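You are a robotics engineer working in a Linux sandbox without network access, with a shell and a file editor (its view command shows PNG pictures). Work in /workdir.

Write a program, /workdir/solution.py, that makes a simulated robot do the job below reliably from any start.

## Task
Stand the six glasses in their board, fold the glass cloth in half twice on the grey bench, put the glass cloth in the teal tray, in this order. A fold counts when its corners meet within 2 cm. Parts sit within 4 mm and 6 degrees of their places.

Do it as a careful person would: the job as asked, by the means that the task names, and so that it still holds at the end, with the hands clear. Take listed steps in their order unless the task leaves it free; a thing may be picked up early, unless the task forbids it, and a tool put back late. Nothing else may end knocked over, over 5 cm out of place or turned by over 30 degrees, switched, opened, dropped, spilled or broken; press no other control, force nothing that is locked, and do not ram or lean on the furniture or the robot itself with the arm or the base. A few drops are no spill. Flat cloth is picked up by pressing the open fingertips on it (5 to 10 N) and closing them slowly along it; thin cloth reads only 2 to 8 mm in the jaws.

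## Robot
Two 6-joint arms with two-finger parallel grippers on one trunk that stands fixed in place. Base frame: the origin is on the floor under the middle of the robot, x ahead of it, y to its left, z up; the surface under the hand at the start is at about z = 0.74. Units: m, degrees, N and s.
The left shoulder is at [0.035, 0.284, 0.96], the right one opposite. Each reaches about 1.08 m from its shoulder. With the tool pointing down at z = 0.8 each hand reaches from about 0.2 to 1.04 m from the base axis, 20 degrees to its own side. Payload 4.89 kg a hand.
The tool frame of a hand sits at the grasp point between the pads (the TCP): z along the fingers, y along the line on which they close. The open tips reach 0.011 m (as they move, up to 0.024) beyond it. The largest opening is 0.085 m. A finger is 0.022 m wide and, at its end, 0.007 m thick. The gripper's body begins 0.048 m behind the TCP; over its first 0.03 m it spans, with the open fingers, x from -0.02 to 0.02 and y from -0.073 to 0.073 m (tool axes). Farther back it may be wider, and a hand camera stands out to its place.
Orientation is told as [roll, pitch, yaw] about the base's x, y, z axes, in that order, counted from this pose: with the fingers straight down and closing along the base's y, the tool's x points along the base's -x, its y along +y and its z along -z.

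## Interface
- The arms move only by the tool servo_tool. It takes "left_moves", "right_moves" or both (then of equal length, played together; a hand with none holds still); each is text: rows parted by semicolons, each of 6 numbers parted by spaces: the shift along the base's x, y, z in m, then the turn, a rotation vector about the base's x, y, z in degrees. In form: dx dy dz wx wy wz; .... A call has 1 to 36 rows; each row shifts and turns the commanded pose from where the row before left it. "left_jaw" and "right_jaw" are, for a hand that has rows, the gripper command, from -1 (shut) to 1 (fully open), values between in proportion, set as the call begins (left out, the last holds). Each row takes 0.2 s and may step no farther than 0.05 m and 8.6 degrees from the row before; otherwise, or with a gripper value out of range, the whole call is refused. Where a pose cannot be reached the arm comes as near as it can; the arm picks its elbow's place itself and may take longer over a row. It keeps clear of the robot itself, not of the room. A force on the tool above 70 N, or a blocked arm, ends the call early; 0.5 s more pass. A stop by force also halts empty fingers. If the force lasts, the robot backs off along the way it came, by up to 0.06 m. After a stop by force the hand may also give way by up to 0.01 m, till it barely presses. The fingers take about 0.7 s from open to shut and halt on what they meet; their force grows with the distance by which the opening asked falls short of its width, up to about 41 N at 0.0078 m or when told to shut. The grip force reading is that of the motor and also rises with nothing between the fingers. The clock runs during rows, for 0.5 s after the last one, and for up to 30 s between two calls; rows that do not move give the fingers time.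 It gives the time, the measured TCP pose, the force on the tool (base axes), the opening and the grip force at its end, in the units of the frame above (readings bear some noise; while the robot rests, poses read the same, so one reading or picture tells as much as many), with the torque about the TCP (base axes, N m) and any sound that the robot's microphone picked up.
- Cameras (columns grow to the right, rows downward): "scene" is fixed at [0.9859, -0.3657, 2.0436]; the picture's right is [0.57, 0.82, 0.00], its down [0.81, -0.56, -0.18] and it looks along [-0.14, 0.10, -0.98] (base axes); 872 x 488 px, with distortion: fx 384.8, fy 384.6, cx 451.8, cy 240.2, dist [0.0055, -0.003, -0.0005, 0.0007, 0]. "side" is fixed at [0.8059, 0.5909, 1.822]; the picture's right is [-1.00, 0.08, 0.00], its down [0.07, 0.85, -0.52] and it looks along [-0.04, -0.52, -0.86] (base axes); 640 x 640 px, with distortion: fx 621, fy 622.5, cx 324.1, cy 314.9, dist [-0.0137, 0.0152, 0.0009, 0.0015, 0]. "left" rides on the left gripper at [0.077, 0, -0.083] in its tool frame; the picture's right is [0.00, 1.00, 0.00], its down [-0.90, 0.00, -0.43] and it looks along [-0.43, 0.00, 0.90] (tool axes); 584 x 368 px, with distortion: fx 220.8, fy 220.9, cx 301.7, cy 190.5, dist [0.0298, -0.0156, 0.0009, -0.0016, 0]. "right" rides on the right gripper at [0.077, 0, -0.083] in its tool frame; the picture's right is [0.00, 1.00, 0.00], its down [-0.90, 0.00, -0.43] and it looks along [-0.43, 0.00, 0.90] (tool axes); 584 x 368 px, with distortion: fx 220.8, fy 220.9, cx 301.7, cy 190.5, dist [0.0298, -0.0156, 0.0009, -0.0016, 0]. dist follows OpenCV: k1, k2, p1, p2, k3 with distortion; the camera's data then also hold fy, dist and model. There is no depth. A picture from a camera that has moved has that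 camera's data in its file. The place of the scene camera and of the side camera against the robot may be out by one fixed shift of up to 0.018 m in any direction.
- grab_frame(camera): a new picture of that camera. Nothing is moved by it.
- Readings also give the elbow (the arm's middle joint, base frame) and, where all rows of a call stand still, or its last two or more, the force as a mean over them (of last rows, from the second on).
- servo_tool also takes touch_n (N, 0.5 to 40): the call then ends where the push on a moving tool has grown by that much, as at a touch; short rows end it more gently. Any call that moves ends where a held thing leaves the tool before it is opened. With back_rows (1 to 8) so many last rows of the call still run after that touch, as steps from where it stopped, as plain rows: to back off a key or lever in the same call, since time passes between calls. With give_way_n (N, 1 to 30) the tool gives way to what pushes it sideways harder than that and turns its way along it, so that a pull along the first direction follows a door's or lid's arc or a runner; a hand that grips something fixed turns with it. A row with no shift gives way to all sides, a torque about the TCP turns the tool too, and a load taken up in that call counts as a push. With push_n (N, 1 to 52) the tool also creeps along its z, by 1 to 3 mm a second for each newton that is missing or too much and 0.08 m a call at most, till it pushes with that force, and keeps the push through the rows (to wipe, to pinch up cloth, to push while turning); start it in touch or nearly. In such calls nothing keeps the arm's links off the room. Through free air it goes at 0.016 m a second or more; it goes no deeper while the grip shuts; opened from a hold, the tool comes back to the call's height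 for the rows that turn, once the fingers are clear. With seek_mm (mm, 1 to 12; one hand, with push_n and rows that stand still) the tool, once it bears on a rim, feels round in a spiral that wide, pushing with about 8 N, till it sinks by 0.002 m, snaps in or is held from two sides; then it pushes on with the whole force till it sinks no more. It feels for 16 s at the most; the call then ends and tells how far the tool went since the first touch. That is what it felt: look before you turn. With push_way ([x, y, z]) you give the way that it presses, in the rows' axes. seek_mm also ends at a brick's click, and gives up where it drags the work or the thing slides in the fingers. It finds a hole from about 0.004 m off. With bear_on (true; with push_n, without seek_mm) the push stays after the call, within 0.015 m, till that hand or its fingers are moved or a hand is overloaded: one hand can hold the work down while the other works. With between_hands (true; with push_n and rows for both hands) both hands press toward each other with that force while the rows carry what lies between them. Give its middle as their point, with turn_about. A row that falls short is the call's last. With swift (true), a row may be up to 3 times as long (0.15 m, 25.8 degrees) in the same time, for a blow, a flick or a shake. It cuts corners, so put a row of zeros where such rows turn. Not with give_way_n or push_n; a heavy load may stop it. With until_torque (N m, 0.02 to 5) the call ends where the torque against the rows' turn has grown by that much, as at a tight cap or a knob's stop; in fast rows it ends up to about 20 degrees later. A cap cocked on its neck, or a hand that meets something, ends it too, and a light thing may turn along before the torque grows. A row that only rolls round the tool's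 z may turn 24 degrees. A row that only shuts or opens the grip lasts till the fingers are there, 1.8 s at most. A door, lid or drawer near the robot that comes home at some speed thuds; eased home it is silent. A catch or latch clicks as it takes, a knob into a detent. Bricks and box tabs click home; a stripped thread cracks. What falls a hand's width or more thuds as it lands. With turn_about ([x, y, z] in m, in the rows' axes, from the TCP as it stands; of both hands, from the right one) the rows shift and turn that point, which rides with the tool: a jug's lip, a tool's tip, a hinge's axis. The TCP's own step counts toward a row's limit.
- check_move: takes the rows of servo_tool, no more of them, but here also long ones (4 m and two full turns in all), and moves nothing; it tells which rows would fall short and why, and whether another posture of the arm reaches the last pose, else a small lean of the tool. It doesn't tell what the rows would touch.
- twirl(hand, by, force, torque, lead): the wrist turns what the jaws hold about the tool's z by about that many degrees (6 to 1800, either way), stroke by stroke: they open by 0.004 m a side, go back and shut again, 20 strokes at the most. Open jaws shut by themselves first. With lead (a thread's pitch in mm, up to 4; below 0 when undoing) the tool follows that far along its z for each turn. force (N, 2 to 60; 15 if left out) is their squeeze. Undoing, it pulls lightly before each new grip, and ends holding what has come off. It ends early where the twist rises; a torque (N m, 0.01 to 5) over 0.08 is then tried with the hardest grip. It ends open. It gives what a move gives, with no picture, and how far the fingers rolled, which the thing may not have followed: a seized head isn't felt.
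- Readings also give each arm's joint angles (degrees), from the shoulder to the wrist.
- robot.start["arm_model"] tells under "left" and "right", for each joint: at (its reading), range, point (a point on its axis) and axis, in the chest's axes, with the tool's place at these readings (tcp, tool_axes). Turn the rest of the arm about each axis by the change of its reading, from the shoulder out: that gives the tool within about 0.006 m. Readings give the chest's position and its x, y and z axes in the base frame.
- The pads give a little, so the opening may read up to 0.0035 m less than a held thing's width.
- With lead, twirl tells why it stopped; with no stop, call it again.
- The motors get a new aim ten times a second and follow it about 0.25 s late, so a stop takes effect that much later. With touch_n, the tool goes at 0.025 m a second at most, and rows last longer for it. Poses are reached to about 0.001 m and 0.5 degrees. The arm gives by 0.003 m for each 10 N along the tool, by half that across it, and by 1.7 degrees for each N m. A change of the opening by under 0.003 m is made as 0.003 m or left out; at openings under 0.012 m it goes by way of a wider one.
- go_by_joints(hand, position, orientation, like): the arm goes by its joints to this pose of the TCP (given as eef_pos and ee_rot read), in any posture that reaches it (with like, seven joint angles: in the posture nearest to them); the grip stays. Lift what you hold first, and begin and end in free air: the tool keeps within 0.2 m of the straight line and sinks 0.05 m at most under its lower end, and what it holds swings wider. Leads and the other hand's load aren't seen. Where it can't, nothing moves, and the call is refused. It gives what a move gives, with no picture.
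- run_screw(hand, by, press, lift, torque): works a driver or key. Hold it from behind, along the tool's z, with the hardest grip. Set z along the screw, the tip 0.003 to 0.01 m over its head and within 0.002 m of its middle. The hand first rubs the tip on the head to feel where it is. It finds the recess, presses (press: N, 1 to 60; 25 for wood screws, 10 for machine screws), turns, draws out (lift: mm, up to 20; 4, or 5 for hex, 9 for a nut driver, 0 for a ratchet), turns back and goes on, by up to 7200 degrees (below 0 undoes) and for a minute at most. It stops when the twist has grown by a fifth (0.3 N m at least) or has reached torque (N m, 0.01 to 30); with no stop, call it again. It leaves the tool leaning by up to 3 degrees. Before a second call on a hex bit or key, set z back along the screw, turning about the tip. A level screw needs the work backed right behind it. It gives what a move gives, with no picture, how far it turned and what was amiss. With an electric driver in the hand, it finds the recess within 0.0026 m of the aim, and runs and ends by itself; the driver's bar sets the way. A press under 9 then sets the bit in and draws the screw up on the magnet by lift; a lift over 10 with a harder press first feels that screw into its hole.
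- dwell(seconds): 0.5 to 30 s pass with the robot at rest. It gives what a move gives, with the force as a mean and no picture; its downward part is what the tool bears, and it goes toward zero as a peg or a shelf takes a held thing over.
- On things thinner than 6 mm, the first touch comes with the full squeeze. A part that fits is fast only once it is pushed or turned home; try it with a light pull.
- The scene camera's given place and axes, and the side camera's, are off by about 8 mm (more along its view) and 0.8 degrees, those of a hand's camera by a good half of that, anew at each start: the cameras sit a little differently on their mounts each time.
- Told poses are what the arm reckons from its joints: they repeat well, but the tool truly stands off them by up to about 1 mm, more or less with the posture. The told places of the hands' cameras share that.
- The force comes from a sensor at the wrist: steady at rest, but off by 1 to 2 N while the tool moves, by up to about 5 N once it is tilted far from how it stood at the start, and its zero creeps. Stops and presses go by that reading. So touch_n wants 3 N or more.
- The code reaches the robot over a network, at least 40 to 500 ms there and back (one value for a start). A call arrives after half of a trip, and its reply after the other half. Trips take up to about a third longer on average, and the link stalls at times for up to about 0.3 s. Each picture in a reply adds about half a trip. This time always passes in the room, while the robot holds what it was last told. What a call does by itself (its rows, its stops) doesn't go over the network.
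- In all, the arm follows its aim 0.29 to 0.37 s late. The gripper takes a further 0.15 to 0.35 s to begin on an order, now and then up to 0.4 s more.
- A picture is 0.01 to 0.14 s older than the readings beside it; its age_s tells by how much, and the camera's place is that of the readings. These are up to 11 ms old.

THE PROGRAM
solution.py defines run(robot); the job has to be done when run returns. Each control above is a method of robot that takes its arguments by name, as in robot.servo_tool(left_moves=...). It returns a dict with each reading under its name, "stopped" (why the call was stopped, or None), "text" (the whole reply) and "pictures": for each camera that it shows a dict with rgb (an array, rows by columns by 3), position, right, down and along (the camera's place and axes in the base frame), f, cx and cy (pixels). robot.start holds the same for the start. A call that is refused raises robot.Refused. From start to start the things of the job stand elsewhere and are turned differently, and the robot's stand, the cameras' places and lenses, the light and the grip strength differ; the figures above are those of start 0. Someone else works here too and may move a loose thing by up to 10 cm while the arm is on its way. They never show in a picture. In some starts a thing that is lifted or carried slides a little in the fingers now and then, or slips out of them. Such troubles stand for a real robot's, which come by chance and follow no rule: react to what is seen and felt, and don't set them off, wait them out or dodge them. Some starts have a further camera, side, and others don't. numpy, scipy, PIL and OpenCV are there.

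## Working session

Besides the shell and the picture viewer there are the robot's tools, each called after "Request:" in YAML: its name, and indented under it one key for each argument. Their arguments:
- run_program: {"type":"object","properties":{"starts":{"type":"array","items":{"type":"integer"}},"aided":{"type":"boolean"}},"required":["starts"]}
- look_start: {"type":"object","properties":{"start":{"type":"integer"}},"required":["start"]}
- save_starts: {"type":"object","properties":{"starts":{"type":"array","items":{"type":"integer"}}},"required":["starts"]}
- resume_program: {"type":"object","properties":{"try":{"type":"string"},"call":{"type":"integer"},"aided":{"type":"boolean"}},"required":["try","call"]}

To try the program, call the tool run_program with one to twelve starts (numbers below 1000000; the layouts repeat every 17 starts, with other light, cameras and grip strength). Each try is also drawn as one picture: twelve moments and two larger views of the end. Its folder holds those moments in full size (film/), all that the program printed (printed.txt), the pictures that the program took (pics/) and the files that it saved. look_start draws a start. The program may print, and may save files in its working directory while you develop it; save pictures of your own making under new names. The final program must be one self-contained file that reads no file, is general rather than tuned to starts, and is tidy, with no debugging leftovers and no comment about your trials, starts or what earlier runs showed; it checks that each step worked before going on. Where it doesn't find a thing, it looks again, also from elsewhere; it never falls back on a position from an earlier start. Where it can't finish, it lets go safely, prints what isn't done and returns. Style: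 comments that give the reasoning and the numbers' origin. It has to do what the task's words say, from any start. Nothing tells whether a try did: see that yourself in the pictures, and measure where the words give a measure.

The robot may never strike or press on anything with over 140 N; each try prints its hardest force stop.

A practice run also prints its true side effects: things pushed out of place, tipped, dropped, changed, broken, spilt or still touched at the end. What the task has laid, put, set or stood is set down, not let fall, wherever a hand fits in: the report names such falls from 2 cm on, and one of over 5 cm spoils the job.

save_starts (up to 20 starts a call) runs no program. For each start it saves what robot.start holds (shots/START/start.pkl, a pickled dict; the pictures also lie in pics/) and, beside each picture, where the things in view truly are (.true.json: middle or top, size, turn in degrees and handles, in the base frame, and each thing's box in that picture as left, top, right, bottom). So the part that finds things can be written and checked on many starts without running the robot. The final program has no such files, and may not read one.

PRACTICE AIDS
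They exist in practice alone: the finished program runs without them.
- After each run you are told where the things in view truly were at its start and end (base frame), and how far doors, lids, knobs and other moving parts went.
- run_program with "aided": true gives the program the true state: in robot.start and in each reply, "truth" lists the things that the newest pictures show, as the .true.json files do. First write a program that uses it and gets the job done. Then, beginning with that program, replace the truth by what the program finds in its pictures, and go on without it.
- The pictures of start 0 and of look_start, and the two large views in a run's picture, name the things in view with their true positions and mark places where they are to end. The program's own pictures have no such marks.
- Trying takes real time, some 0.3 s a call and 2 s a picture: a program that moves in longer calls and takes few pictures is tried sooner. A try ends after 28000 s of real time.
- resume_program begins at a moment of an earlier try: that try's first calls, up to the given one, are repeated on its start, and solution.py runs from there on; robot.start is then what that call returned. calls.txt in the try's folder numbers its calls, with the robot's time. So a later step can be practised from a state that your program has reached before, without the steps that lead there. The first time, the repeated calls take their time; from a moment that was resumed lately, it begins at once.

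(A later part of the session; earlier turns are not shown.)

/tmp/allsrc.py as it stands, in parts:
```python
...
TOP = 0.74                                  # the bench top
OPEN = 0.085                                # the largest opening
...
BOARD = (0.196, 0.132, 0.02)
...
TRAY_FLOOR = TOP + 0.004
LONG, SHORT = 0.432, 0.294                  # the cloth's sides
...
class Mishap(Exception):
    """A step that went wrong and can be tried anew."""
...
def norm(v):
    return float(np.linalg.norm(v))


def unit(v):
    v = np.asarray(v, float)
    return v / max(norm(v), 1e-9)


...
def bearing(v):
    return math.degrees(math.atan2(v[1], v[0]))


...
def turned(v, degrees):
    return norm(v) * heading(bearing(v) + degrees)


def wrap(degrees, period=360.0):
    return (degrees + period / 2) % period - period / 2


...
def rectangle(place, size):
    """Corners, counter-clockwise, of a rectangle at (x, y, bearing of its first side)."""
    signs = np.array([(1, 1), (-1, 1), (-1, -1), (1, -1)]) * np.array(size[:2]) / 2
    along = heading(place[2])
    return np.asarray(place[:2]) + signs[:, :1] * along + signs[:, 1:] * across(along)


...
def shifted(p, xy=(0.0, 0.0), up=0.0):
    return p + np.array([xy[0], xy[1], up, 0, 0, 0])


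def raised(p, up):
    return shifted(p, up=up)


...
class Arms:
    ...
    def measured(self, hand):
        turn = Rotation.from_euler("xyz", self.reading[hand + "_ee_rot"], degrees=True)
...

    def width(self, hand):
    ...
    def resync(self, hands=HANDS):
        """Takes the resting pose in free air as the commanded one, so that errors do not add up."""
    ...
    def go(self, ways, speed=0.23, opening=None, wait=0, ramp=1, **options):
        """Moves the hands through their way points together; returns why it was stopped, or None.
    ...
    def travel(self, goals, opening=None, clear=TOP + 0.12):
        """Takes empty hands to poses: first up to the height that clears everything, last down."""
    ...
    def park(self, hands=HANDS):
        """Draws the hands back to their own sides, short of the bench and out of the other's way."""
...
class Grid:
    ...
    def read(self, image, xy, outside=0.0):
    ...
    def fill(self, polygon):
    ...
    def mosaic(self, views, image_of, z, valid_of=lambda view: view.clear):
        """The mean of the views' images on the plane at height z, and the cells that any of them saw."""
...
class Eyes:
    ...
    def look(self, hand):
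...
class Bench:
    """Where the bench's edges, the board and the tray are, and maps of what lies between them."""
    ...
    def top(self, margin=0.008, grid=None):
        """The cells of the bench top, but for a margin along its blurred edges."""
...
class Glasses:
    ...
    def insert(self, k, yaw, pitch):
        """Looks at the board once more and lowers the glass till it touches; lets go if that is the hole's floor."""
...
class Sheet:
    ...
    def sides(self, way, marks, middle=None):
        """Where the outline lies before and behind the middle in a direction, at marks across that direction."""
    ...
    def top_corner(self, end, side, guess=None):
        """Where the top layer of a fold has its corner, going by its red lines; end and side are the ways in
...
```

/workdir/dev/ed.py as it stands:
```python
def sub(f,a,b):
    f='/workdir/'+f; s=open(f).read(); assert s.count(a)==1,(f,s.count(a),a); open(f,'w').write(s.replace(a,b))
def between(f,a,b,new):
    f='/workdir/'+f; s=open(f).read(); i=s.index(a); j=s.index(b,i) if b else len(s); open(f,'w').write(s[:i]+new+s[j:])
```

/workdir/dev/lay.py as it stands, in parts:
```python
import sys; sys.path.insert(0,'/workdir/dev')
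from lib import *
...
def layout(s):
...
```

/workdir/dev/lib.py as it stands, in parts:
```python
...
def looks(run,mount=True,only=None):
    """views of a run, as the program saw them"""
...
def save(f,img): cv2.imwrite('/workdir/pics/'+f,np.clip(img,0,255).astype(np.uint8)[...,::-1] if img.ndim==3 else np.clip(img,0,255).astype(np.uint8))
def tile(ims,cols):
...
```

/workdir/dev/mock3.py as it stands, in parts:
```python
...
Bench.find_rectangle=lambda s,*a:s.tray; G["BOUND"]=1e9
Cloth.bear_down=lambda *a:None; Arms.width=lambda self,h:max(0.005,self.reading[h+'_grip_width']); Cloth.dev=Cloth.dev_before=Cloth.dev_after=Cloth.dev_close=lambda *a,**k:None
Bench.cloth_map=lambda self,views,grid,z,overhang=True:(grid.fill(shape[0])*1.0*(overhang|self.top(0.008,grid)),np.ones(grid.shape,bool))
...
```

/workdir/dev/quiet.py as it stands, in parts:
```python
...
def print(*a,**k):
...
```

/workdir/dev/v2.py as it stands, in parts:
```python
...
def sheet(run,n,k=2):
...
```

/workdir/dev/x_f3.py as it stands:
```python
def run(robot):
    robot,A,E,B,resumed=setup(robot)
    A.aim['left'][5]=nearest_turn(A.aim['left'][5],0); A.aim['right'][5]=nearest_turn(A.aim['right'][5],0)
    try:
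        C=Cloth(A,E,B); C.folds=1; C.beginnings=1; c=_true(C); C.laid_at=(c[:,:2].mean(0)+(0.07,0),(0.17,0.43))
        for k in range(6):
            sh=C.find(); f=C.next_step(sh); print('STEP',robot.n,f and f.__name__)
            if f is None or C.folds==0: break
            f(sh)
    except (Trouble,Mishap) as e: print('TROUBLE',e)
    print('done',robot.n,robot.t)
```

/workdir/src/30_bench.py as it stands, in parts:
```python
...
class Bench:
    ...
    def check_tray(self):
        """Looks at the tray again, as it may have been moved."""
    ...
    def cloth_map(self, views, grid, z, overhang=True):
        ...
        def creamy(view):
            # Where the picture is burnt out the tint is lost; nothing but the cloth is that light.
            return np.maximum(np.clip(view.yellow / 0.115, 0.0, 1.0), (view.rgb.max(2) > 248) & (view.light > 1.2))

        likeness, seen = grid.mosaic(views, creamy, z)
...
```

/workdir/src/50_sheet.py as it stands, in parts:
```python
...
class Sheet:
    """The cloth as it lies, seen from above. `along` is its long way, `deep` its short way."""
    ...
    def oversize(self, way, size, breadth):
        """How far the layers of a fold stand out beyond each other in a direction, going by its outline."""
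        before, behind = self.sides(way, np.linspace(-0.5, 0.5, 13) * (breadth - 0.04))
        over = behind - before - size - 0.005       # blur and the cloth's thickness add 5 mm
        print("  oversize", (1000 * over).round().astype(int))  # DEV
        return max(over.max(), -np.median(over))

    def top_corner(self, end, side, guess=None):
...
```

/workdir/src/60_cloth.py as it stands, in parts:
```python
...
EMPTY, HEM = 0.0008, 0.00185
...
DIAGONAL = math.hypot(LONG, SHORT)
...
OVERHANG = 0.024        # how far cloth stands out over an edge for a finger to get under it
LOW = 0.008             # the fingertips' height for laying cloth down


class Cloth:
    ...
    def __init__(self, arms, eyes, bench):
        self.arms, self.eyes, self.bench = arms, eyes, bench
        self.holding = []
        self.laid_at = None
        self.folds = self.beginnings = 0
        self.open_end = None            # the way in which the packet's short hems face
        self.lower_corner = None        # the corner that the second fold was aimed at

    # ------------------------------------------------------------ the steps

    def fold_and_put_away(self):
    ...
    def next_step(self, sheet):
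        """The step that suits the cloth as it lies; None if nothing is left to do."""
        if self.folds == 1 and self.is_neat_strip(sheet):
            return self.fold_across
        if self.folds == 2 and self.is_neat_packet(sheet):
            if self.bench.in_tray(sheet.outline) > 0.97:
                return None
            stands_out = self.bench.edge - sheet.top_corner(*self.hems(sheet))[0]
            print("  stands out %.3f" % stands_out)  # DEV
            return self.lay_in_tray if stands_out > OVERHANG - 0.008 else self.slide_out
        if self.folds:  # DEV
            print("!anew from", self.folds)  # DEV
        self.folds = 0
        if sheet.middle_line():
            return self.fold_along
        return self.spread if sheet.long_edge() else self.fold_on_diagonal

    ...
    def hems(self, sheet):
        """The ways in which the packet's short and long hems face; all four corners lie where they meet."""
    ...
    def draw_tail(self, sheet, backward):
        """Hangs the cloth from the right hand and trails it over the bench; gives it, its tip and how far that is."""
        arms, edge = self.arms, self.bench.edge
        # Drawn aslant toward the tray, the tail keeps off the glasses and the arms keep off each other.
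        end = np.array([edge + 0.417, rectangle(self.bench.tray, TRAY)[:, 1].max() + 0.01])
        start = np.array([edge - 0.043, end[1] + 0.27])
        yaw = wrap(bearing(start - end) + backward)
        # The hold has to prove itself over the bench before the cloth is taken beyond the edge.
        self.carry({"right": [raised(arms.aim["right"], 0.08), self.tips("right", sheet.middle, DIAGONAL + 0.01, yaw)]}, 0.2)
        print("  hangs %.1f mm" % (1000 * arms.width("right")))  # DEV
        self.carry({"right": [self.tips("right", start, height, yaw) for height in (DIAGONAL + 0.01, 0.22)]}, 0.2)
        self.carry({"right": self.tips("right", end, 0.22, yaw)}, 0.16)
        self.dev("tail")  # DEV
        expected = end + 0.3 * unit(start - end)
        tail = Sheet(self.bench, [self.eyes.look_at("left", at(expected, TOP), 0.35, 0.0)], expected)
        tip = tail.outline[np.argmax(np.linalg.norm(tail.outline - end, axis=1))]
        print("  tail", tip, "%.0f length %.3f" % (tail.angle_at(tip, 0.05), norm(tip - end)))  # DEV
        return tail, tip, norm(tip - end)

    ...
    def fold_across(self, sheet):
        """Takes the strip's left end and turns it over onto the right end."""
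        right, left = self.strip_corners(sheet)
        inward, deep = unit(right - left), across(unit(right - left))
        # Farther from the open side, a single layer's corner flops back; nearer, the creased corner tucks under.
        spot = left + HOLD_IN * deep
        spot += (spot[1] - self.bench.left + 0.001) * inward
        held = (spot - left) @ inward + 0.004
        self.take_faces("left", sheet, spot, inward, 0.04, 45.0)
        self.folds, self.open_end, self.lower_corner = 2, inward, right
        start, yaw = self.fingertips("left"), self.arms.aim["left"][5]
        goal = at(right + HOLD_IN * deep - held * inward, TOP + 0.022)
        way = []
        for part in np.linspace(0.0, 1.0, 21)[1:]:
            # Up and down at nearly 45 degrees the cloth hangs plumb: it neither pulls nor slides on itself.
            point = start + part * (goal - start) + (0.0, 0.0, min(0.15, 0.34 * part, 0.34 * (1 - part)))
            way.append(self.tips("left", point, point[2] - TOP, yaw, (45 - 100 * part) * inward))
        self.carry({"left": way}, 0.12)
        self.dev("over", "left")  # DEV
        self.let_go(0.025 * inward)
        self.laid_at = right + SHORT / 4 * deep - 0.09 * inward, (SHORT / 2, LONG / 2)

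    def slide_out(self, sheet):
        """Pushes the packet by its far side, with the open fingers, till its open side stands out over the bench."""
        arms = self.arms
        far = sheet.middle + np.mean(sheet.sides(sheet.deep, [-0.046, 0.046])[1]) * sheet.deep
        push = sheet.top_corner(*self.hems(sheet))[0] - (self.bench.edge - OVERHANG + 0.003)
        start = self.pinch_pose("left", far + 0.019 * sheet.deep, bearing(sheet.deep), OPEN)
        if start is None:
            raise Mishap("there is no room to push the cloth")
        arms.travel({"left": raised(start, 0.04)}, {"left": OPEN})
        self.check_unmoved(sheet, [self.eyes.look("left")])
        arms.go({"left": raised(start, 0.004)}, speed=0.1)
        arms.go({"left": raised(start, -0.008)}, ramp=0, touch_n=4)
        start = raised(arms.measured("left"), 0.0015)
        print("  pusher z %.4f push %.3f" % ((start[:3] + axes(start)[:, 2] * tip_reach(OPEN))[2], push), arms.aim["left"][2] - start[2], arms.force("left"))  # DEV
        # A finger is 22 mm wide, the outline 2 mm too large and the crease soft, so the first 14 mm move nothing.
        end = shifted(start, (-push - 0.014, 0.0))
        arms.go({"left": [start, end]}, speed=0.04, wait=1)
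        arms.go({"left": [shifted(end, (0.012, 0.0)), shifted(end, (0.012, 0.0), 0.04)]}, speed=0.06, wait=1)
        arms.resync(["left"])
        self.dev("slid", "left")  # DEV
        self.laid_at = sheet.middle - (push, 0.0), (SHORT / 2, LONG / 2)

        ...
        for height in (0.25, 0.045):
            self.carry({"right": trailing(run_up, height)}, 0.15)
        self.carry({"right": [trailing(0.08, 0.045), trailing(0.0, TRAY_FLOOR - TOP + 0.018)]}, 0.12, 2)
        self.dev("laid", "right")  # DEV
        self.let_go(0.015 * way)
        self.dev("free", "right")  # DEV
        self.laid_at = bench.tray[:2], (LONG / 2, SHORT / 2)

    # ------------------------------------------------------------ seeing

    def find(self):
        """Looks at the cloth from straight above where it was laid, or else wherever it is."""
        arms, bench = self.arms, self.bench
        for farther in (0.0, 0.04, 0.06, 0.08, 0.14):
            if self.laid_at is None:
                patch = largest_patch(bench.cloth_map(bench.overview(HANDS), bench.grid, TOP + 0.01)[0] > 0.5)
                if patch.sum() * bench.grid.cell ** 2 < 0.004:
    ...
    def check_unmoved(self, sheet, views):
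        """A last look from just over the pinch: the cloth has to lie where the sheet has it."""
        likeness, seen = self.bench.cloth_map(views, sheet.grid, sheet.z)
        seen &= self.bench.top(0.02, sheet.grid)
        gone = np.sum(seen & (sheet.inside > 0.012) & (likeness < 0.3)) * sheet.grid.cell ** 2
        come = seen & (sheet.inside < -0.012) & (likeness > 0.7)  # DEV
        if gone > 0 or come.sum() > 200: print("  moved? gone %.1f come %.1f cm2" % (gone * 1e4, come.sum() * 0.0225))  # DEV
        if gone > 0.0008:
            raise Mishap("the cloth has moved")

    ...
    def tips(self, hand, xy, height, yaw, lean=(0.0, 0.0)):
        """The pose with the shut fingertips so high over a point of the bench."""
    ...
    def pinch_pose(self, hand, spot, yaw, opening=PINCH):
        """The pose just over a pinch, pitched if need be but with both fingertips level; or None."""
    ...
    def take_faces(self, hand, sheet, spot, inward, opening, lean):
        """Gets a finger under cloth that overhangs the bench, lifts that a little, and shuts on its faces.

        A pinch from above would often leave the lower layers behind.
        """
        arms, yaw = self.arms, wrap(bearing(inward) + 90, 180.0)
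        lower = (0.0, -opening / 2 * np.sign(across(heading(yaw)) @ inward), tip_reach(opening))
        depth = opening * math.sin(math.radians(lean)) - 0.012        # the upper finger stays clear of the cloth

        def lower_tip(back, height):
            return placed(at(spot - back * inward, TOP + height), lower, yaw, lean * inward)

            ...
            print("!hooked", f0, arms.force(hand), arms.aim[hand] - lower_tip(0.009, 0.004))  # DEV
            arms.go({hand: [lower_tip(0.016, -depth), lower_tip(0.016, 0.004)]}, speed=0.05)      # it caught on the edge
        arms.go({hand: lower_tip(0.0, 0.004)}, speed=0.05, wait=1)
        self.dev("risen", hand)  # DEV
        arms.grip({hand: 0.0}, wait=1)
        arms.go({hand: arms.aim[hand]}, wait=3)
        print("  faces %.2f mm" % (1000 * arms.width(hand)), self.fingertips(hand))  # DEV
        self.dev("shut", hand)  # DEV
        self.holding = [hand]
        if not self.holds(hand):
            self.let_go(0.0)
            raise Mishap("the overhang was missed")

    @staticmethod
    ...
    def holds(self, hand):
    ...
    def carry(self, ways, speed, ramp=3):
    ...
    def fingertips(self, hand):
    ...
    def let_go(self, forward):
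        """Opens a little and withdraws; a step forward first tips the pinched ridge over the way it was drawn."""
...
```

```bash
cd /workdir; cat > /tmp/e.py <<'E'
import sys; sys.path.insert(0,'/workdir/dev')
from ed import *
f='src/60_cloth.py'
sub(f,'''LOW = 0.008             # the fingertips' height for laying cloth down
''','''LOW = 0.008             # the fingertips' height for laying cloth down
HANG = 0.24             # how far the packet hangs below the fingers that hold its corner
''')
sub(f,'''        self.lower_corner = None        # the corner that the second fold was aimed at
''','''        self.lower_corner = None        # the corner that the second fold was aimed at
        self.pushed_to = math.inf       # the x at which the fingers ended their last push on the packet
        self.short_grips = 0            # how often a layer of this packet was left out of the grip
''')
between(f,'''            stands_out = self.bench.edge''','''        if self.folds:  # DEV''','''            print("  to push %.3f" % self.to_push(sheet))  # DEV
            return self.slide_out if self.to_push(sheet) > 0.003 else self.lay_in_tray
''')
sub(f,'''        self.take_faces("left", sheet, spot, inward, 0.04, 45.0)
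        self.folds, self.open_end, self.lower_corner = 2, inward, right
''','''        # Two hems read 2.3 to 3.2 mm; an end that has curled up reads 8.
        if not HEM < self.take_faces("left", sheet, spot, inward, 0.04, 45.0) < 0.005:
            self.let_go(0.0)
            raise Mishap("the strip's end was missed")
        self.folds, self.open_end, self.lower_corner = 2, inward, right
        self.pushed_to, self.short_grips = math.inf, 0
''')
between(f,'''    def slide_out(self, sheet):''','''    # ------------------------------------------------------------ seeing''','''    def to_push(self, sheet):
        """How much farther the packet has to stand out; the lower layers reach less far than the top one."""
        overhang = OVERHANG - 0.003 + 0.005 * self.short_grips
        return sheet.top_corner(*self.hems(sheet))[0] - (self.bench.edge - overhang)

    def slide_out(self, sheet):
        """Pushes the packet by its far side, with the open fingers, till its open side stands out over the bench."""
        arms, push = self.arms, self.to_push(sheet)
        end, side = self.hems(sheet)
        # Both fingers push nearer to the open end than to the crease, as it is the corners that count.
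        inside = sheet.top_corner(end, side) - 0.081 * end - SHORT / 4 * side
        far = inside[0] + sheet.sides(np.array([1.0, 0.0]), [-0.046, 0.046], inside)[1]
        start = self.pinch_pose("left", (far.max() + 0.019, inside[1]), 0.0, OPEN)
        if start is None:
            raise Mishap("there is no room to push the cloth")
        arms.travel({"left": raised(start, 0.04)}, {"left": OPEN})
        self.check_unmoved(sheet, [self.eyes.look("left")])
        arms.go({"left": raised(start, 0.004)}, speed=0.1)
        arms.go({"left": raised(start, -0.008)}, ramp=0, touch_n=4)
        start = raised(arms.measured("left"), 0.0015)
        # A finger is 22 mm wide, and the soft crease gives by up to 12 mm before the packet moves. So the first
        # push falls a little short, and the next one goes on from where that ended.
        self.pushed_to = np.clip(self.pushed_to, far[0] - 0.001, far[0] + 0.011) - push
        print("  pusher far", far, "push %.3f to %.3f" % (push, self.pushed_to))  # DEV
        goal = shifted(start, (self.pushed_to - self.fingertips("left")[0], 0.0))
        arms.go({"left": [start, goal]}, speed=0.04, wait=1)
        arms.go({"left": [shifted(goal, (0.012, 0.0)), shifted(goal, (0.012, 0.0), 0.04)]}, speed=0.06, wait=1)
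        arms.resync(["left"])
        self.dev("slid", "left")  # DEV
        self.laid_at = sheet.middle - (push, 0.0), (SHORT / 2, LONG / 2)

    def lay_in_tray(self, sheet):
        """Takes the packet where its corners meet, so that they stay together, and lays it out in the tray."""
        arms, bench = self.arms, self.bench
        end, side = self.hems(sheet)
        corner = sheet.top_corner(end, side)
        arms.park(["left"])
        inward = turned(-side, 55.0)        # along the packet's diagonal
        spot = corner - 0.017 * end
        spot += (spot[0] - bench.edge + 0.008) * side
        bench.check_tray()
        # Four corners read 3.9 to 4.5 mm.
        if self.take_faces("right", sheet, spot, inward, 0.05, 52.0) < 0.0038:
            self.let_go(0.0)
            self.short_grips += 1
            if self.short_grips > 1:
                self.folds = 0
            raise Mishap("a layer of the packet was missed")
        middle = corner - LONG / 4 * end - SHORT / 4 * side
        ahead = self.fingertips("right")[:2] - middle
        yaw, turn = arms.aim["right"][5], wrap(wrap(bench.tray[2], 180.0) - bearing(end))
        self.open_end = turned(end, turn)
        way = unit(turned(ahead, turn))
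        goal = bench.tray[:2] + (norm(ahead) - 0.003) * way

        def laying(part):
            # Drawn over the rim, the packet would take the tray along; lowered straight, it would tuck under. So
            # the hand sets off just before the far corner lands, and keeps ahead of a slope of 45 degrees.
            return self.tips("right", goal - (HANG + 0.01) * part ** 1.5 * way, TRAY_FLOOR - TOP + 0.018 + HANG * part,
                             yaw + turn, 30 * turned(inward, turn))

        self.carry({"right": [self.tips("right", spot + 0.05 * inward, 0.1, yaw, 40 * inward),
                              self.tips("right", middle, HANG + 0.06, yaw, 30 * inward)]}, 0.12)
        self.carry({"right": raised(laying(1.0), 0.04)}, 0.12, 5)
        self.dev("hung")  # DEV
        print("  hand", self.fingertips("right"), "way", way, "cloth", self.arms.robot.T["glass cloth"])  # DEV
        self.carry({"right": [laying(part) for part in np.linspace(1.0, 0.0, 15)]}, 0.1, 2)
        self.dev("laid", "right")  # DEV
        self.let_go(0.015 * way)
        self.dev("free", "right")  # DEV
        bench.check_tray()
        self.laid_at = bench.tray[:2], (LONG / 2, SHORT / 2)

''')
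sub(f,'''        self.holding = [hand]
        if not self.holds(hand):
            self.let_go(0.0)
            raise Mishap("the overhang was missed")
''','''        self.holding = [hand]
        return arms.width(hand)
''')
sub(f,'''        """Gets a finger under cloth that overhangs the bench, lifts that a little, and shuts on its faces.

        A pinch from above would often leave the lower layers behind.''','''        """Gets a finger under cloth that overhangs the bench, lifts that a little, and shuts on its faces.

        Gives how thick it reads. A pinch from above would often leave the lower layers behind.''')
sub(f,'''        if gone > 0.0008:
''','''        # A heap stands up to 5 cm high, so its outline shifts with the point of view.
        if gone > (0.0008 if self.folds or sheet.area > 0.8 * LONG * SHORT else 0.0025):
''')
sub(f,'''        self.carry({"right": [raised(arms.aim["right"], 0.08), self.tips("right", sheet.middle, DIAGONAL + 0.01, yaw)]}, 0.2)
''','''        over = (min(sheet.middle[0], edge + 0.2), sheet.middle[1])
        self.carry({"right": [raised(arms.aim["right"], 0.08), self.tips("right", over, DIAGONAL + 0.01, yaw)]}, 0.2)
''')
sub('src/30_bench.py','''            # Where the picture is burnt out the tint is lost; nothing but the cloth is that light.
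            return np.maximum(np.clip(view.yellow / 0.115, 0.0, 1.0), (view.rgb.max(2) > 248) & (view.light > 1.2))
''','''            # In a shadow the bench is up to 0.06 yellower, being lit by what is round it. Where the picture is burnt
            # out the tint is lost; nothing but the cloth is that light.
            yellow = view.yellow - 0.06 * np.clip((0.85 - view.light) / 0.3, 0.0, 1.0)
            return np.maximum(np.clip(yellow / 0.115, 0.0, 1.0), (view.rgb.max(2) > 248) & (view.light > 1.2))
''')
E
python3 /tmp/e.py; grep -h -A1 "^  strip" runs/072*/log.txt | grep oversize | head -30; echo; grep -h -A1 "^  packet" runs/072*/log.txt | grep oversize | head -20
```

```text
  oversize [-11  -1   0   0  -1   0  -1  -3  -1  -1   0   0   0]
  oversize [-3 -1  0  0 -1 -1 -1 -1 -1 -3 -1 -3 -1]
  oversize [-1  0  0  0 -1 -1  0 -1  0  0  0  0  0]
  oversize [-1 -1 -1 -3 -1 -3 -3 -3 -3 -3 -3 -3 -3]
  oversize [ -1  -1  -1  -3  -4  -6 -12 -16 -10  -6  -6  -3  -1]
  oversize [-1  0  2  0  2  2  0 -1  0  0  1  1  0]
  oversize [ -9 -16 -15 -15 -15 -13 -15 -12  -7  -3   0   1   3]
  oversize [-1  0 -1  0 -1  0 -1 -1 -1  0  0 -1  0]
  oversize [-3 -5 -1 -3 -1 -1 -1 -3 -1 -1  0 -1  1]
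  oversize [-3 -1 -1 -1 -3  0 -1 -1 -1 -1  0 -1  0]
  oversize [-1 -1 -3 -1 -3 -1 -1  0  0  0  0  0 -1]
  oversize [-1 -1 -3 -3 -3 -1 -1 -1 -1  0  2  3  5]
  oversize [ 0  0 -1 -3 -4 -6 -4 -1 -1 -3 -1 -3 -3]
  oversize [-3 -1 -3 -3 -3 -3 -4 -3 -3 -1  0 -3 -1]

  oversize [185 182 183   4   3   2   0   0  -1   0  -1  -1  -1]
  oversize [-3 -3 -3 -3 -3 -3 -3 -3 -3 -3 -4 -1 -1]
  oversize [-2 -1 -1 -3 -3 -3 -3 -3 -3 -3 -3 -3 -3]
  oversize [ -5  -6  -6  -6  -6  -6  -7  -8 -10 -11 -13 -16 -18]
  oversize [ 0  0  0  0 -1 -1 -1 -3 -1 -3 -3 -3 -3]
  oversize [-1 -1 -1 -1 -1 -1 -1 -2 -1 -2 -2 -2 -2]
  oversize [5 5 5 6 5 5 4 4 4 3 4 3 2]
  oversize [-3 -1 -3 -4 -4 -3 -3 -3 -3 -1 -1 -1 -1]
  oversize [-4 -4 -4 -4 -4 -3 -2 -2  0  0  0  0 -1]
  oversize [-2 -3 -2 -1 -1 -1  1  0  0  0  1  0  1]
  oversize [65 63 61 59 59 59 57 56 52 49 46 42 39]
  oversize [3 3 3 4 3 3 2 2 3 3 2 2 0]
  oversize [10  5  7 15  5  5  8  2  5  3  3  6  4]
  oversize [6 6 4 5 3 5 6 4 6 5 5 3 4]
  oversize [5 3 4 6 4 5 3 4 6 3 5 4 3]
  oversize [53 53 55 58 59 58 56 55 55 59 61 58 53]
  oversize [61 57 52 52 46 44 42 39 38 35 30 26 19]
  oversize [0 0 2 0 0 0 2 3 3 3 3 5 3]
  oversize [2 2 2 2 2 2 0 3 3 2 3 3 3]
  oversize [103 102 103 102 104 103 104 104 104 104 104 104 104]
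```

```bash
cd /workdir; python3 - <<'E'
import sys; sys.path.insert(0,'/workdir/dev')
from ed import *
sub('src/50_sheet.py','''        return max(over.max(), -np.median(over))
''','''        return max(over.max(), 0.003 - np.sort(over)[1])       # too little all along a stretch: it has rolled up
''')
E
cat > /tmp/t.py <<'E'
import sys,re,glob; sys.path.insert(0,'/workdir/dev')
from lib import *
import lib, lay
lib.print=lambda *a,**k:None
ims=[]
def oldmap(self, views, grid, z, overhang=True):
    def creamy(view): return np.maximum(np.clip(view.yellow / 0.115, 0.0, 1.0), (view.rgb.max(2) > 248) & (view.light > 1.2))
    likeness, seen = grid.mosaic(views, creamy, z)
    counts = on_top = self.top(0.008, grid)
    return likeness * counts * ~grid.fill(rectangle(self.board, np.array(BOARD) + 0.03)), seen | ~on_top
for d in sorted(glob.glob('runs/072*')):
    run=d.split('/')[1]; s=int(run.split('start')[1]); L=lay.layout(s)
    ns=[int(m.group(1)) for m in re.finditer(r'\[(\d+) t=\S+ real=\S+\] found',open(d+'/log.txt').read())]
    B=Bench(None,None); B.board,B.tray,B.edge,B.left=L.board,L.tray,L.edge,L.left
    class O(Bench): cloth_map=oldmap
    B2=O(None,None); B2.__dict__.update(B.__dict__)
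    out=[]
    for v in looks(run,only=ns):
        c=[t for t in v.j['truth'] if t['name']=='glass cloth']
        if not c: continue
        m=np.array(c[0]['centre'][:2])
        try: a=Sheet(B,[v],m,0.005,False); b=Sheet(B2,[v],m,0.005,False)
        except Mishap: continue
        lost=b.mask&~a.mask; big=ndimage.binary_opening(lost,iterations=2).sum()*0.0225
        out.append('%.0f/%.0f'%(lost.sum()*0.0225,big))
        if big>1.5:
            im=np.dstack([v_ for v_ in [a.grid.mosaic([v],lambda w:w.rgb[...,k],a.z)[0] for k in range(3)]]); im=255*(im/np.percentile(im,99))**0.8
            im[ndimage.binary_dilation(a.mask)&~a.mask]=(0,255,0); im[ndimage.binary_dilation(b.mask)&~b.mask&~ndimage.binary_dilation(a.mask)]=(255,0,255)
            im=np.ascontiguousarray(np.clip(im,0,255)[60:420,60:420].astype(np.uint8)); cv2.putText(im,'%d %d'%(s,v.n),(5,20),0,0.6,(255,255,0),2); ims.append(im)
    print(s,' '.join(out))
print(len(ims)); save('a.png',tile(ims[:16],4))
E
time python3 /tmp/t.py
```

```text
Traceback (most recent call last):
  File "/tmp/t.py", line 12, in <module>
    run=d.split('/')[1]; s=int(run.split('start')[1]); L=lay.layout(s)
                                                         ~~~~~~~~~~^^^
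  File "/workdir/dev/lay.py", line 9, in layout
    B=Bench(None,None); b=T['tasting board']; t=T['linen tray']; g=T['grey bench']['top']
                          ~^^^^^^^^^^^^^^^^^
KeyError: 'tasting board'

real	0m1.186s
user	0m0.849s
sys	0m0.228s
```

```bash
cd /workdir; bash dev/b.sh dev/x_f3.py; sed -i 's/self.arms.robot.T\["glass cloth"\])/self.arms.robot.T.get("glass cloth"))/' src/60_cloth.py; bash dev/b.sh dev/x_f3.py; sed -i 's/Arms.width=lambda self,h:max(0.005,/Arms.width=lambda self,h:max(0.004,/' dev/mock3.py; timeout 300 python3 dev/mock3.py 0 2>&1 | cut -c1-220 | tail -20
```

```text
0 edge 0.48 [0.577 0.257] fold_across slide_out [ 0.  0. -0.] lay_in_tray [ 0.87 -0.28  1.1   3.97  0.33  0.  ] None 
1 edge 0.43 [0.527 0.257] fold_across slide_out [-0. -0. -0.] lay_in_tray [  0.8   -0.48   1.   -10.    -0.    -0.  ] None 
2 edge 0.43 [0.527 0.457] fold_across slide_out [-0. -0.  0.] lay_in_tray [  0.78  -0.32   1.   -10.    -0.     0.  ] None 
3 edge 0.53 [0.627 0.357] fold_across slide_out [ 0. -0.  0.] lay_in_tray [ 0.87 -0.28  1.1   3.97  0.33 -0.  ] None 
4 edge 0.53 [0.627 0.357] fold_across slide_out [ 0. -0. -0.] lay_in_tray [ 0.86 -0.44  1.01 -8.   -0.06 -0.  ] None 
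5 edge 0.48 [0.577 0.307] fold_across slide_out [ 0. -0.  0.] lay_in_tray [ 0.87 -0.45  1.01 -8.   -0.07 -0.  ] None 
6 edge 0.43 [0.527 0.307] fold_across slide_out [-0.  0.  0.] lay_in_tray [  0.71  -0.41   1.   -10.    -0.    -0.  ] None 
7 edge 0.43 [0.527 0.407] fold_across slide_out [-0.  0. -0.] lay_in_tray [ 0.87 -0.28  1.1   3.97  0.33  0.  ] None 
8 edge 0.58 [0.677 0.357] fold_across slide_out [ 0. -0.  0.] lay_in_tray [ 0.87 -0.28  1.1   3.97  0.33 -0.  ] None 
9 edge 0.48 [0.577 0.257] fold_across slide_out [-0. -0.  0.] lay_in_tray [  0.86  -0.52   1.   -10.    -0.    -0.  ] None 
10 edge 0.43 [0.527 0.257] fold_across slide_out [-0.  0.  0.] lay_in_tray [ 0.87 -0.28  1.1   3.97  0.33  0.  ] None 
11 edge 0.53 [0.627 0.407] fold_across slide_out [ 0. -0. -0.] lay_in_tray [ 0.87 -0.28  1.1   3.97  0.33 -0.  ] None 
12 edge 0.43 [0.527 0.257] fold_across slide_out [-0.  0. -0.] lay_in_tray [ 0.87 -0.28  1.1   3.97  0.33  0.  ] None 
13 edge 0.43 [0.527 0.407] fold_across slide_out [ 0.  0. -0.] lay_in_tray [ 0.87 -0.28  1.1   3.97  0.33  0.  ] None 
14 edge 0.48 [0.577 0.357] fold_across slide_out [-0. -0.  0.] lay_in_tray [ 0.87 -0.28  1.1   3.97  0.33  0.  ] None 
15 edge 0.58 [0.677 0.457] fold_across slide_out [ 0. -0. -0.] lay_in_tray [ 0.87 -0.28  1.1   3.97  0.33 -0.  ] None 
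16 edge 0.53 [0.627 0.257] fold_across slide_out [0. 0. 0.] lay_in_tray [ 0.87 -0.28  1.1   3.97  0.33  0.  ] None 
```

Request:
resume_program:
  try: "064_start88"
  call: 242
  aided: true

```text
start 88: the program ran to its end; ended at 597 s after 64 calls; force stops 0; side effects: none; picture: runs/073_start88/film.png
truly, at the start (base frame, m): tasting board middle [0.916, 0.388, 0.75], turned 165.0 degrees; tasting glass middle [0.629, 0.261, 0.77], turned -47.0 degrees; tasting glass middle [0.908, 0.244, 0.77], turned 74.0 degrees; tasting glass middle [0.832, 0.11, 0.77], turned -156.0 degrees; tasting glass middle [0.706, 0.118, 0.77], turned -37.0 degrees; tasting glass middle [0.707, 0.328, 0.77], turned 107.0 degrees; tasting glass middle [0.69, 0.443, 0.77], turned 165.0 degrees; glass cloth middle [0.832, -0.083, 0.76], its own corners [[0.799, 0.018, 0.756], [0.896, -0.015, 0.742], [0.862, -0.078, 0.783], [0.759, -0.196, 0.742]], 27% lying open; grey bench top [0.88, -0.05, 0.74], turned -90.0 degrees; linen tray top [0.854, -0.368, 0.744], turned -69.0 degrees; teal tray middle [0.854, -0.368, 0.752], turned -69.0 degrees
truly, at the end (base frame, m): tasting board middle [0.916, 0.388, 0.75], turned 165.0 degrees; tasting glass middle [0.863, 0.436, 0.776], turned -47.0 degrees; tasting glass middle [0.986, 0.404, 0.776], turned 74.0 degrees; tasting glass middle [0.909, 0.358, 0.776], turned -156.0 degrees; tasting glass middle [0.847, 0.373, 0.776], turned -37.0 degrees; tasting glass middle [0.97, 0.341, 0.776], turned 107.0 degrees; tasting glass middle [0.924, 0.419, 0.776], turned 165.0 degrees; glass cloth middle [0.862, -0.366, 0.75], its own corners [[0.987, -0.392, 0.746], [0.983, -0.397, 0.749], [0.983, -0.394,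 0.751], [0.971, -0.4, 0.753]], 25% lying open; grey bench top [0.88, -0.05, 0.74], turned -90.0 degrees; linen tray top [0.854, -0.368, 0.744], turned -69.0 degrees; teal tray middle [0.854, -0.368, 0.752], turned -69.0 degrees
done 64 596.6
```

```bash
cd /workdir; sed -i 's/L=lay.layout(s)/L=lay.layout(s%17)/' /tmp/t.py; time python3 /tmp/t.py; grep -v "^   \[" $(ls -d runs/* | tail -1)/log.txt | cut -c1-330
```

```text
102 4/0 6/0 5/0 2/0 5/0 11/0 9/0 139/132 3/0 3/0 5/0 6/0
104 4/0 6/2 7/0 9/0 11/0 9/0 6/0 3/0 2/0
105 3/0 1/0 3/0 4/0 5/0 8/0 7/0 4/0 3/0 1/0
107 4/0 6/0 8/0 10/0 8/0 4/0 2/0 3/0 3/0 3/0 6/0 4/0 9/0 7/0 5/0 4/0
109 5/0 4/0 7/0 12/0 11/0 8/1 4/0 5/0 3/0 3/0 7/0 11/0 13/0 8/0 6/0
110 7/0 8/0 12/0 10/0 6/0 3/0 4/0 5/0 4/0 4/0 3/0 7/0
111 2/0 2/0 2/0 4/0 1/0 3/0 4/0 6/0 9/0 5/0 3/0 1/0
112 6/0 7/2 6/0 12/0 14/0 9/0 6/0 3/0 4/0 5/0 9/0 10/0 14/0 10/0 7/0 3/0 5/1 3/0
114 4/0 4/0 6/0 9/0 10/0 7/0 137/133 3/0 136/131 2/0
115 4/0 6/0 7/0 11/0 6/0 3/0 2/0 2/0 5/0
117 5/0 5/0 8/0 6/0 6/1 3/0 5/0 3/0 6/0 6/0
118 5/0 3/0 5/0 8/0 5/0 4/0 3/0 3/0 2/0
5
[7 t=495 real=16] found gaps [-1  4  3]@[0.547 0.136] [2 4 6]@[0.546 0.569] open 0.5 top 0.751 
  strip [0.5423 0.1405] [0.5427 0.5735] 0.433 overhang 0.025
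  oversize [-1 -1 -3 -1 -3 -3 -3 -4 -3 -4 -4 -4 -3]
  stray 0.15 dark 0.04
STEP 7 fold_across
  moved? gone 0.0 come 11.8 cm2
[13 t=505 real=39] under gaps [-1  4  3]@[0.547 0.136] [1 3 3]@[0.547 0.569] open 0.5 top 0.751 
[16 t=509 real=62] risen gaps [-1  4  3]@[0.547 0.136] [1 2 1]@[0.551 0.57 ] open 0.5 top 0.764 
  faces 2.40 mm [0.6007 0.5324 0.7567]
[19 t=512 real=90] shut gaps [-1  4  3]@[0.547 0.136] [-2  5  9]@[0.556 0.562] open 0.49 top 0.779 
[21 t=519 real=140] over x[-1 -2  0  5] y[-10  -5  -3  18] z[-21 -18  12  26] 3D 55 2D 29 at [0.548 0.145 0.762] open 0.26 top 0.788 
[26 t=528 real=179] found x[ 1 -1  2  0] y[-5  1 -4  7] z[-5 -1  1  6] 3D 16 2D 12 at [0.546 0.14  0.746] open 0.26 top 0.761 
  packet [0.5481 0.1423] beyond [0.004 0.   ] off [0.0059 0.0018]
  oversize [-6 -6 -6 -6 -6 -8 -8 -7 -6 -6 -6 -6 -6]
  stray 0.10 dark 0.05
  to push 0.038
STEP 26 slide_out
  moved? gone 0.1 come 0.0 cm2
  pusher far [0.6921 0.6876] push 0.038 to 0.665
[33 t=538 real=223] slid x[ 7 -3 -1 -2] y[-5  1 -4  8] z[-11   0   3   8] 3D 25 2D 16 at [0.51  0.153 0.737] open 0.26 top 0.757 
[36 t=542 real=234] found x[ 7 -3 -1 -2] y[-5  1 -4  8] z[-11   0   3   8] 3D 25 2D 16 at [0.51  0.153 0.737] open 0.26 top 0.757 
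  packet [0.5102 0.1552] beyond [0.002 0.   ] off None
  oversize [-5 -7 -7 -7 -7 -7 -7 -7 -6 -5 -6 -7 -8]
  stray 0.16 dark 0.05
  to push 0.000
STEP 36 lay_in_tray
  tray [ 0.0001 -0.0001 -0.0102] 0.9940119760479041
  moved? gone 0.0 come 30.1 cm2
[45 t=560 real=273] under x[ 7 -3 -1 -2] y[-5  1 -4  8] z[-11   0   3   8] 3D 25 2D 16 at [0.51  0.153 0.737] open 0.26 top 0.757 
[48 t=564 real=294] risen x[ 3 -2  0  0] y[-2  1 -4  5] z[-2 -1  1  1] 3D 9 2D 9 at [0.511 0.157 0.761] open 0.26 top 0.762 
  faces 4.40 mm [0.5348 0.1851 0.7614]
[51 t=567 real=308] shut x[ 2 -3  0  0] y[ 2  1 -4  2] z[-4  0  3  0] 3D 9 2D 6 at [0.522 0.167 0.778] open 0.25 top 0.781 
[54 t=579 real=379] hung x[ 0  0  2 -2] y[ 3 -4  2 -2] z[-4  0  4 -1] 3D 8 2D 7 at [ 0.71  -0.334  1.065] open 0.1 top 1.069 
  hand [ 0.6958 -0.3331  1.042 ] way [ 0.9737 -0.2277] cloth {'name': 'glass cloth', 'centre': [0.69, -0.33, 0.944], 'corners': [[0.703, -0.425, 0.911], [0.721, -0.431, 0.888], [0.749, -0.26, 0.965], [0.671, -0.262, 0.915]], 'top_z': 1.069, 'own_corners': [[0.71, -0.331, 1.061], [0.71, -0.338, 1.065], [0.712, -0.332, 1.069], [0.
[56 t=585 real=416] laid x[ 2  0  1 -2] y[ 3 -3  2 -1] z[-2  1  5 -2] 3D 8 2D 6 at [ 0.942 -0.392  0.79 ] open 0.24 top 0.794 
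[59 t=590 real=432] free x[  6   2   2 -10] y[ 4 -1  2 -4] z[-4 -1  1  3] 3D 19 2D 18 at [ 0.981 -0.396  0.75 ] open 0.25 top 0.769 
  tray [-0.0001  0.0003  0.0032] 0.9875776397515528
[64 t=597 real=439] found x[  6   2   2 -10] y[ 4 -1  2 -4] z[-4 -1  1  3] 3D 19 2D 18 at [ 0.981 -0.396  0.75 ] open 0.25 top 0.769 
  packet [ 0.9767 -0.3987] beyond [0.009 0.   ] off None
  oversize [ 0 -2 -2 -2 -1 -1  0  0  1  2  2  2 -2]
  stray 0.11 dark 0.07
STEP 64 None
done 64 596.6
real	0m37.867s
user	0m33.881s
sys	0m3.529s
```

View /workdir/pics/a.png

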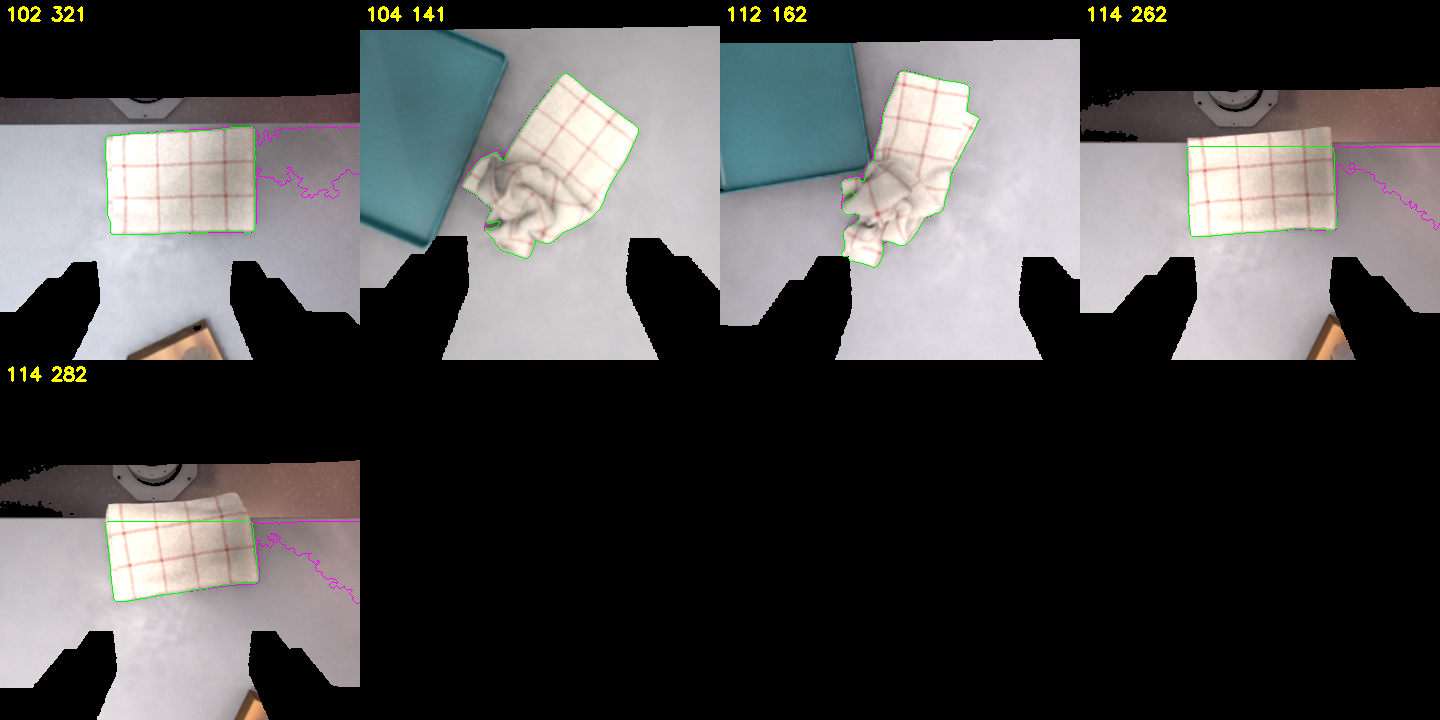

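```bash
cd /workdir; for s in 104 105 111 112 114 115 118; do echo == $s; grep -E "\] (found|slid|shut|laid|free|hung) x" runs/072_start$s/log.txt | cut -d' ' -f4- | sed 's/ open.*//' | awk '!s[substr($0,index($0,"x["))]++' | tail -6; done; python3 dev/six.py 6 right
```

```text
== 104
found x[ 0  6 -3 -4] y[ 2  2 -1 -2] z[ 0  7 -8  0] 3D 18 2D 11 at [0.453 0.246 0.749]
slid x[-2  2  5 -6] y[ 3  2 -2 -3] z[  2  10 -11   0] 3D 21 2D 11 at [0.416 0.24  0.739]
shut x[-1  0  2 -2] y[ 0  1  2 -3] z[ 1  1 -4  2] 3D 9 2D 6 at [0.43  0.256 0.778]
hung x[-1  0  1 -1] y[ 0  1  1 -2] z[ 2  0 -4  3] 3D 8 2D 4 at [0.485 0.337 1.006]
laid x[ 0 -3  0  3] y[ 0  1  1 -1] z[ 1  0 -5  2] 3D 8 2D 6 at [ 0.772 -0.386  0.787]
free x[-1 -1  0  3] y[ 1  8 -8  0] z[ 0  2 -2 -1] 3D 17 2D 16 at [ 0.792 -0.415  0.753]
== 105
found x[ 0  1  0 -2] y[ 0 -4  0  3] z[ 3 -1 -1 -2] 3D 8 2D 8 at [0.546 0.137 0.743]
slid x[-2 -1  1  0] y[ 1 -4 -1  4] z[ 4  2 -1 -4] 3D 9 2D 7 at [0.509 0.136 0.728]
shut x[-4 -3 -1  6] y[-1 -5 -1  6] z[ 4  5  0 -8] 3D 19 2D 14 at [0.515 0.158 0.777]
hung x[-3 -1 -1  4] y[ 1 -3 -1  3] z[  4   6   0 -11] 3D 19 2D 8 at [0.562 0.24  1.012]
laid x[-2  1  1  0] y[-4  0  0  5] z[  4   7   1 -10] 3D 18 2D 9 at [ 0.927 -0.39   0.786]
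free x[-1  5  3 -7] y[-4 -1  1  5] z[ 2  1 -1 -2] 3D 14 2D 13 at [ 0.96  -0.396  0.747]
== 111
found x[ 6 -3 -1 -3] y[-11   0   1   9] z[-8 -3  5  7] 3D 27 2D 22 at [0.502 0.044 0.749]
slid x[13 -1 -4 -6] y[-10  -1   2  10] z[-10  -7   7   9] 3D 33 2D 28 at [0.458 0.052 0.736]
shut x[11 -3 -3 -5] y[-4  0 -1  6] z[-3  0  2  0] 3D 19 2D 19 at [0.467 0.07  0.779]
hung x[ 9 -3 -2 -5] y[-6 -1 -1  7] z[-4  1  3 -1] 3D 19 2D 18 at [0.521 0.152 1.015]
laid x[ 2  1  1 -4] y[ 12  -1  -2 -10] z[-4  2  3 -2] 3D 23 2D 23 at [ 0.88  -0.517  0.79 ]
free x[ 4  5  1 -9] y[ 10   1  -2 -10] z[-8 -2  5  5] 3D 27 2D 24 at [ 0.911 -0.522  0.753]
== 112
slid x[ 2 -2 -1  2] y[-2 -6  3  6] z[ 14   1  -2 -14] 3D 29 2D 13 at [0.417 0.039 0.746]
slid x[ 1 -3 -2  4] y[-2 -6  3  5] z[ 15   0  -3 -14] 3D 30 2D 13 at [0.414 0.039 0.744]
shut x[-2 -3 -5  9] y[-8 -8  2 14] z[  7   7   0 -15] 3D 33 2D 25 at [0.426 0.054 0.771]
hung x[ 1 -1 -5  5] y[-5 -6  3  8] z[ 10  10   2 -20] 3D 33 2D 14 at [0.484 0.132 1.003]
laid x[ 3  5 -1 -8] y[-1  1 -4  4] z[ 10  10   2 -22] 3D 35 2D 13 at [ 0.721 -0.584  0.775]
free x[  8  10   1 -18] y[-1 -2 -5  7] z[ 6  2 -1 -8] 3D 31 2D 29 at [ 0.734 -0.592  0.753]
== 114
slid x[-2 -3  3  3] y[-4 -1  4  2] z[-6 -7  8  4] 3D 17 2D 9 at [0.427 0.031 0.749]
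slid x[ 1  1 -1  0] y[-4 -2  3  2] z[-6 -7  7  5] 3D 15 2D 7 at [0.412 0.032 0.738]
shut x[-1  2  0  0] y[-2  3  0 -1] z[ 1 -4  2  1] 3D 8 2D 6 at [0.42  0.054 0.78 ]
hung x[-1  0  0  0] y[-2  2  1 -1] z[ 2 -5  2  2] 3D 8 2D 3 at [0.464 0.136 1.016]
laid x[ 2 -1 -1  0] y[ 1  2 -1 -1] z[ 2 -5  2  1] 3D 8 2D 4 at [ 0.828 -0.526  0.788]
free x[ 4  0 -2 -1] y[ 1  2 -2 -1] z[-4 -5  6  3] 3D 12 2D 7 at [ 0.85  -0.532  0.75 ]
== 115
slid x[-2  3 -2  1] y[ 3 -6  0  4] z[ 6  3  2 -9] 3D 16 2D 10 at [0.421 0.184 0.744]
slid x[-10  -5  -3  17] y[ 2 -8 -1  7] z[  8   8  -4 -10] 3D 33 2D 27 at [0.412 0.19  0.725]
shut x[-13  -4  -5  23] y[ 5 -8  2  2] z[  5   8   0 -13] 3D 40 2D 36 at [0.42  0.22  0.773]
hung x[-12  -3  -6  19] y[ 6 -4  1 -3] z[  5  11   1 -17] 3D 39 2D 32 at [0.456 0.302 1.006]
laid x[-10   3  -2   8] y[-11  -4  -5  19] z[  5  10   1 -16] 3D 40 2D 34 at [ 0.83  -0.456  0.783]
free x[-8  6  0  0] y[-10  -7  -7  23] z[ 4  7 -3 -9] 3D 36 2D 34 at [ 0.84  -0.466  0.778]
== 118
slid x[ 1 -3  2 -1] y[-1  9 -6 -1] z[ 5 10 -9 -8] 3D 25 2D 16 at [0.525 0.034 0.75 ]
slid x[ 0 -4  3  0] y[-2  9 -7 -1] z[  8  12 -10  -9] 3D 28 2D 17 at [0.518 0.034 0.747]
shut x[ 1 -5  5 -1] y[-3  4 -1 -1] z[ 2  0 -3  0] 3D 12 2D 11 at [0.527 0.05  0.778]
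hung x[ 1 -5  4 -1] y[-3  5 -2 -1] z[ 3 -1 -3  1] 3D 12 2D 11 at [0.578 0.136 1.014]
laid x[ 2 -7  3  0] y[ 2 -6  5 -1] z[ 3 -1 -3  0] 3D 15 2D 15 at [ 0.805 -0.529  0.786]
free x[ 3 -9  5  2] y[ 0 -3  3 -1] z[ 3  9 -6 -6] 3D 21 2D 15 at [ 0.823 -0.542  0.751]
```

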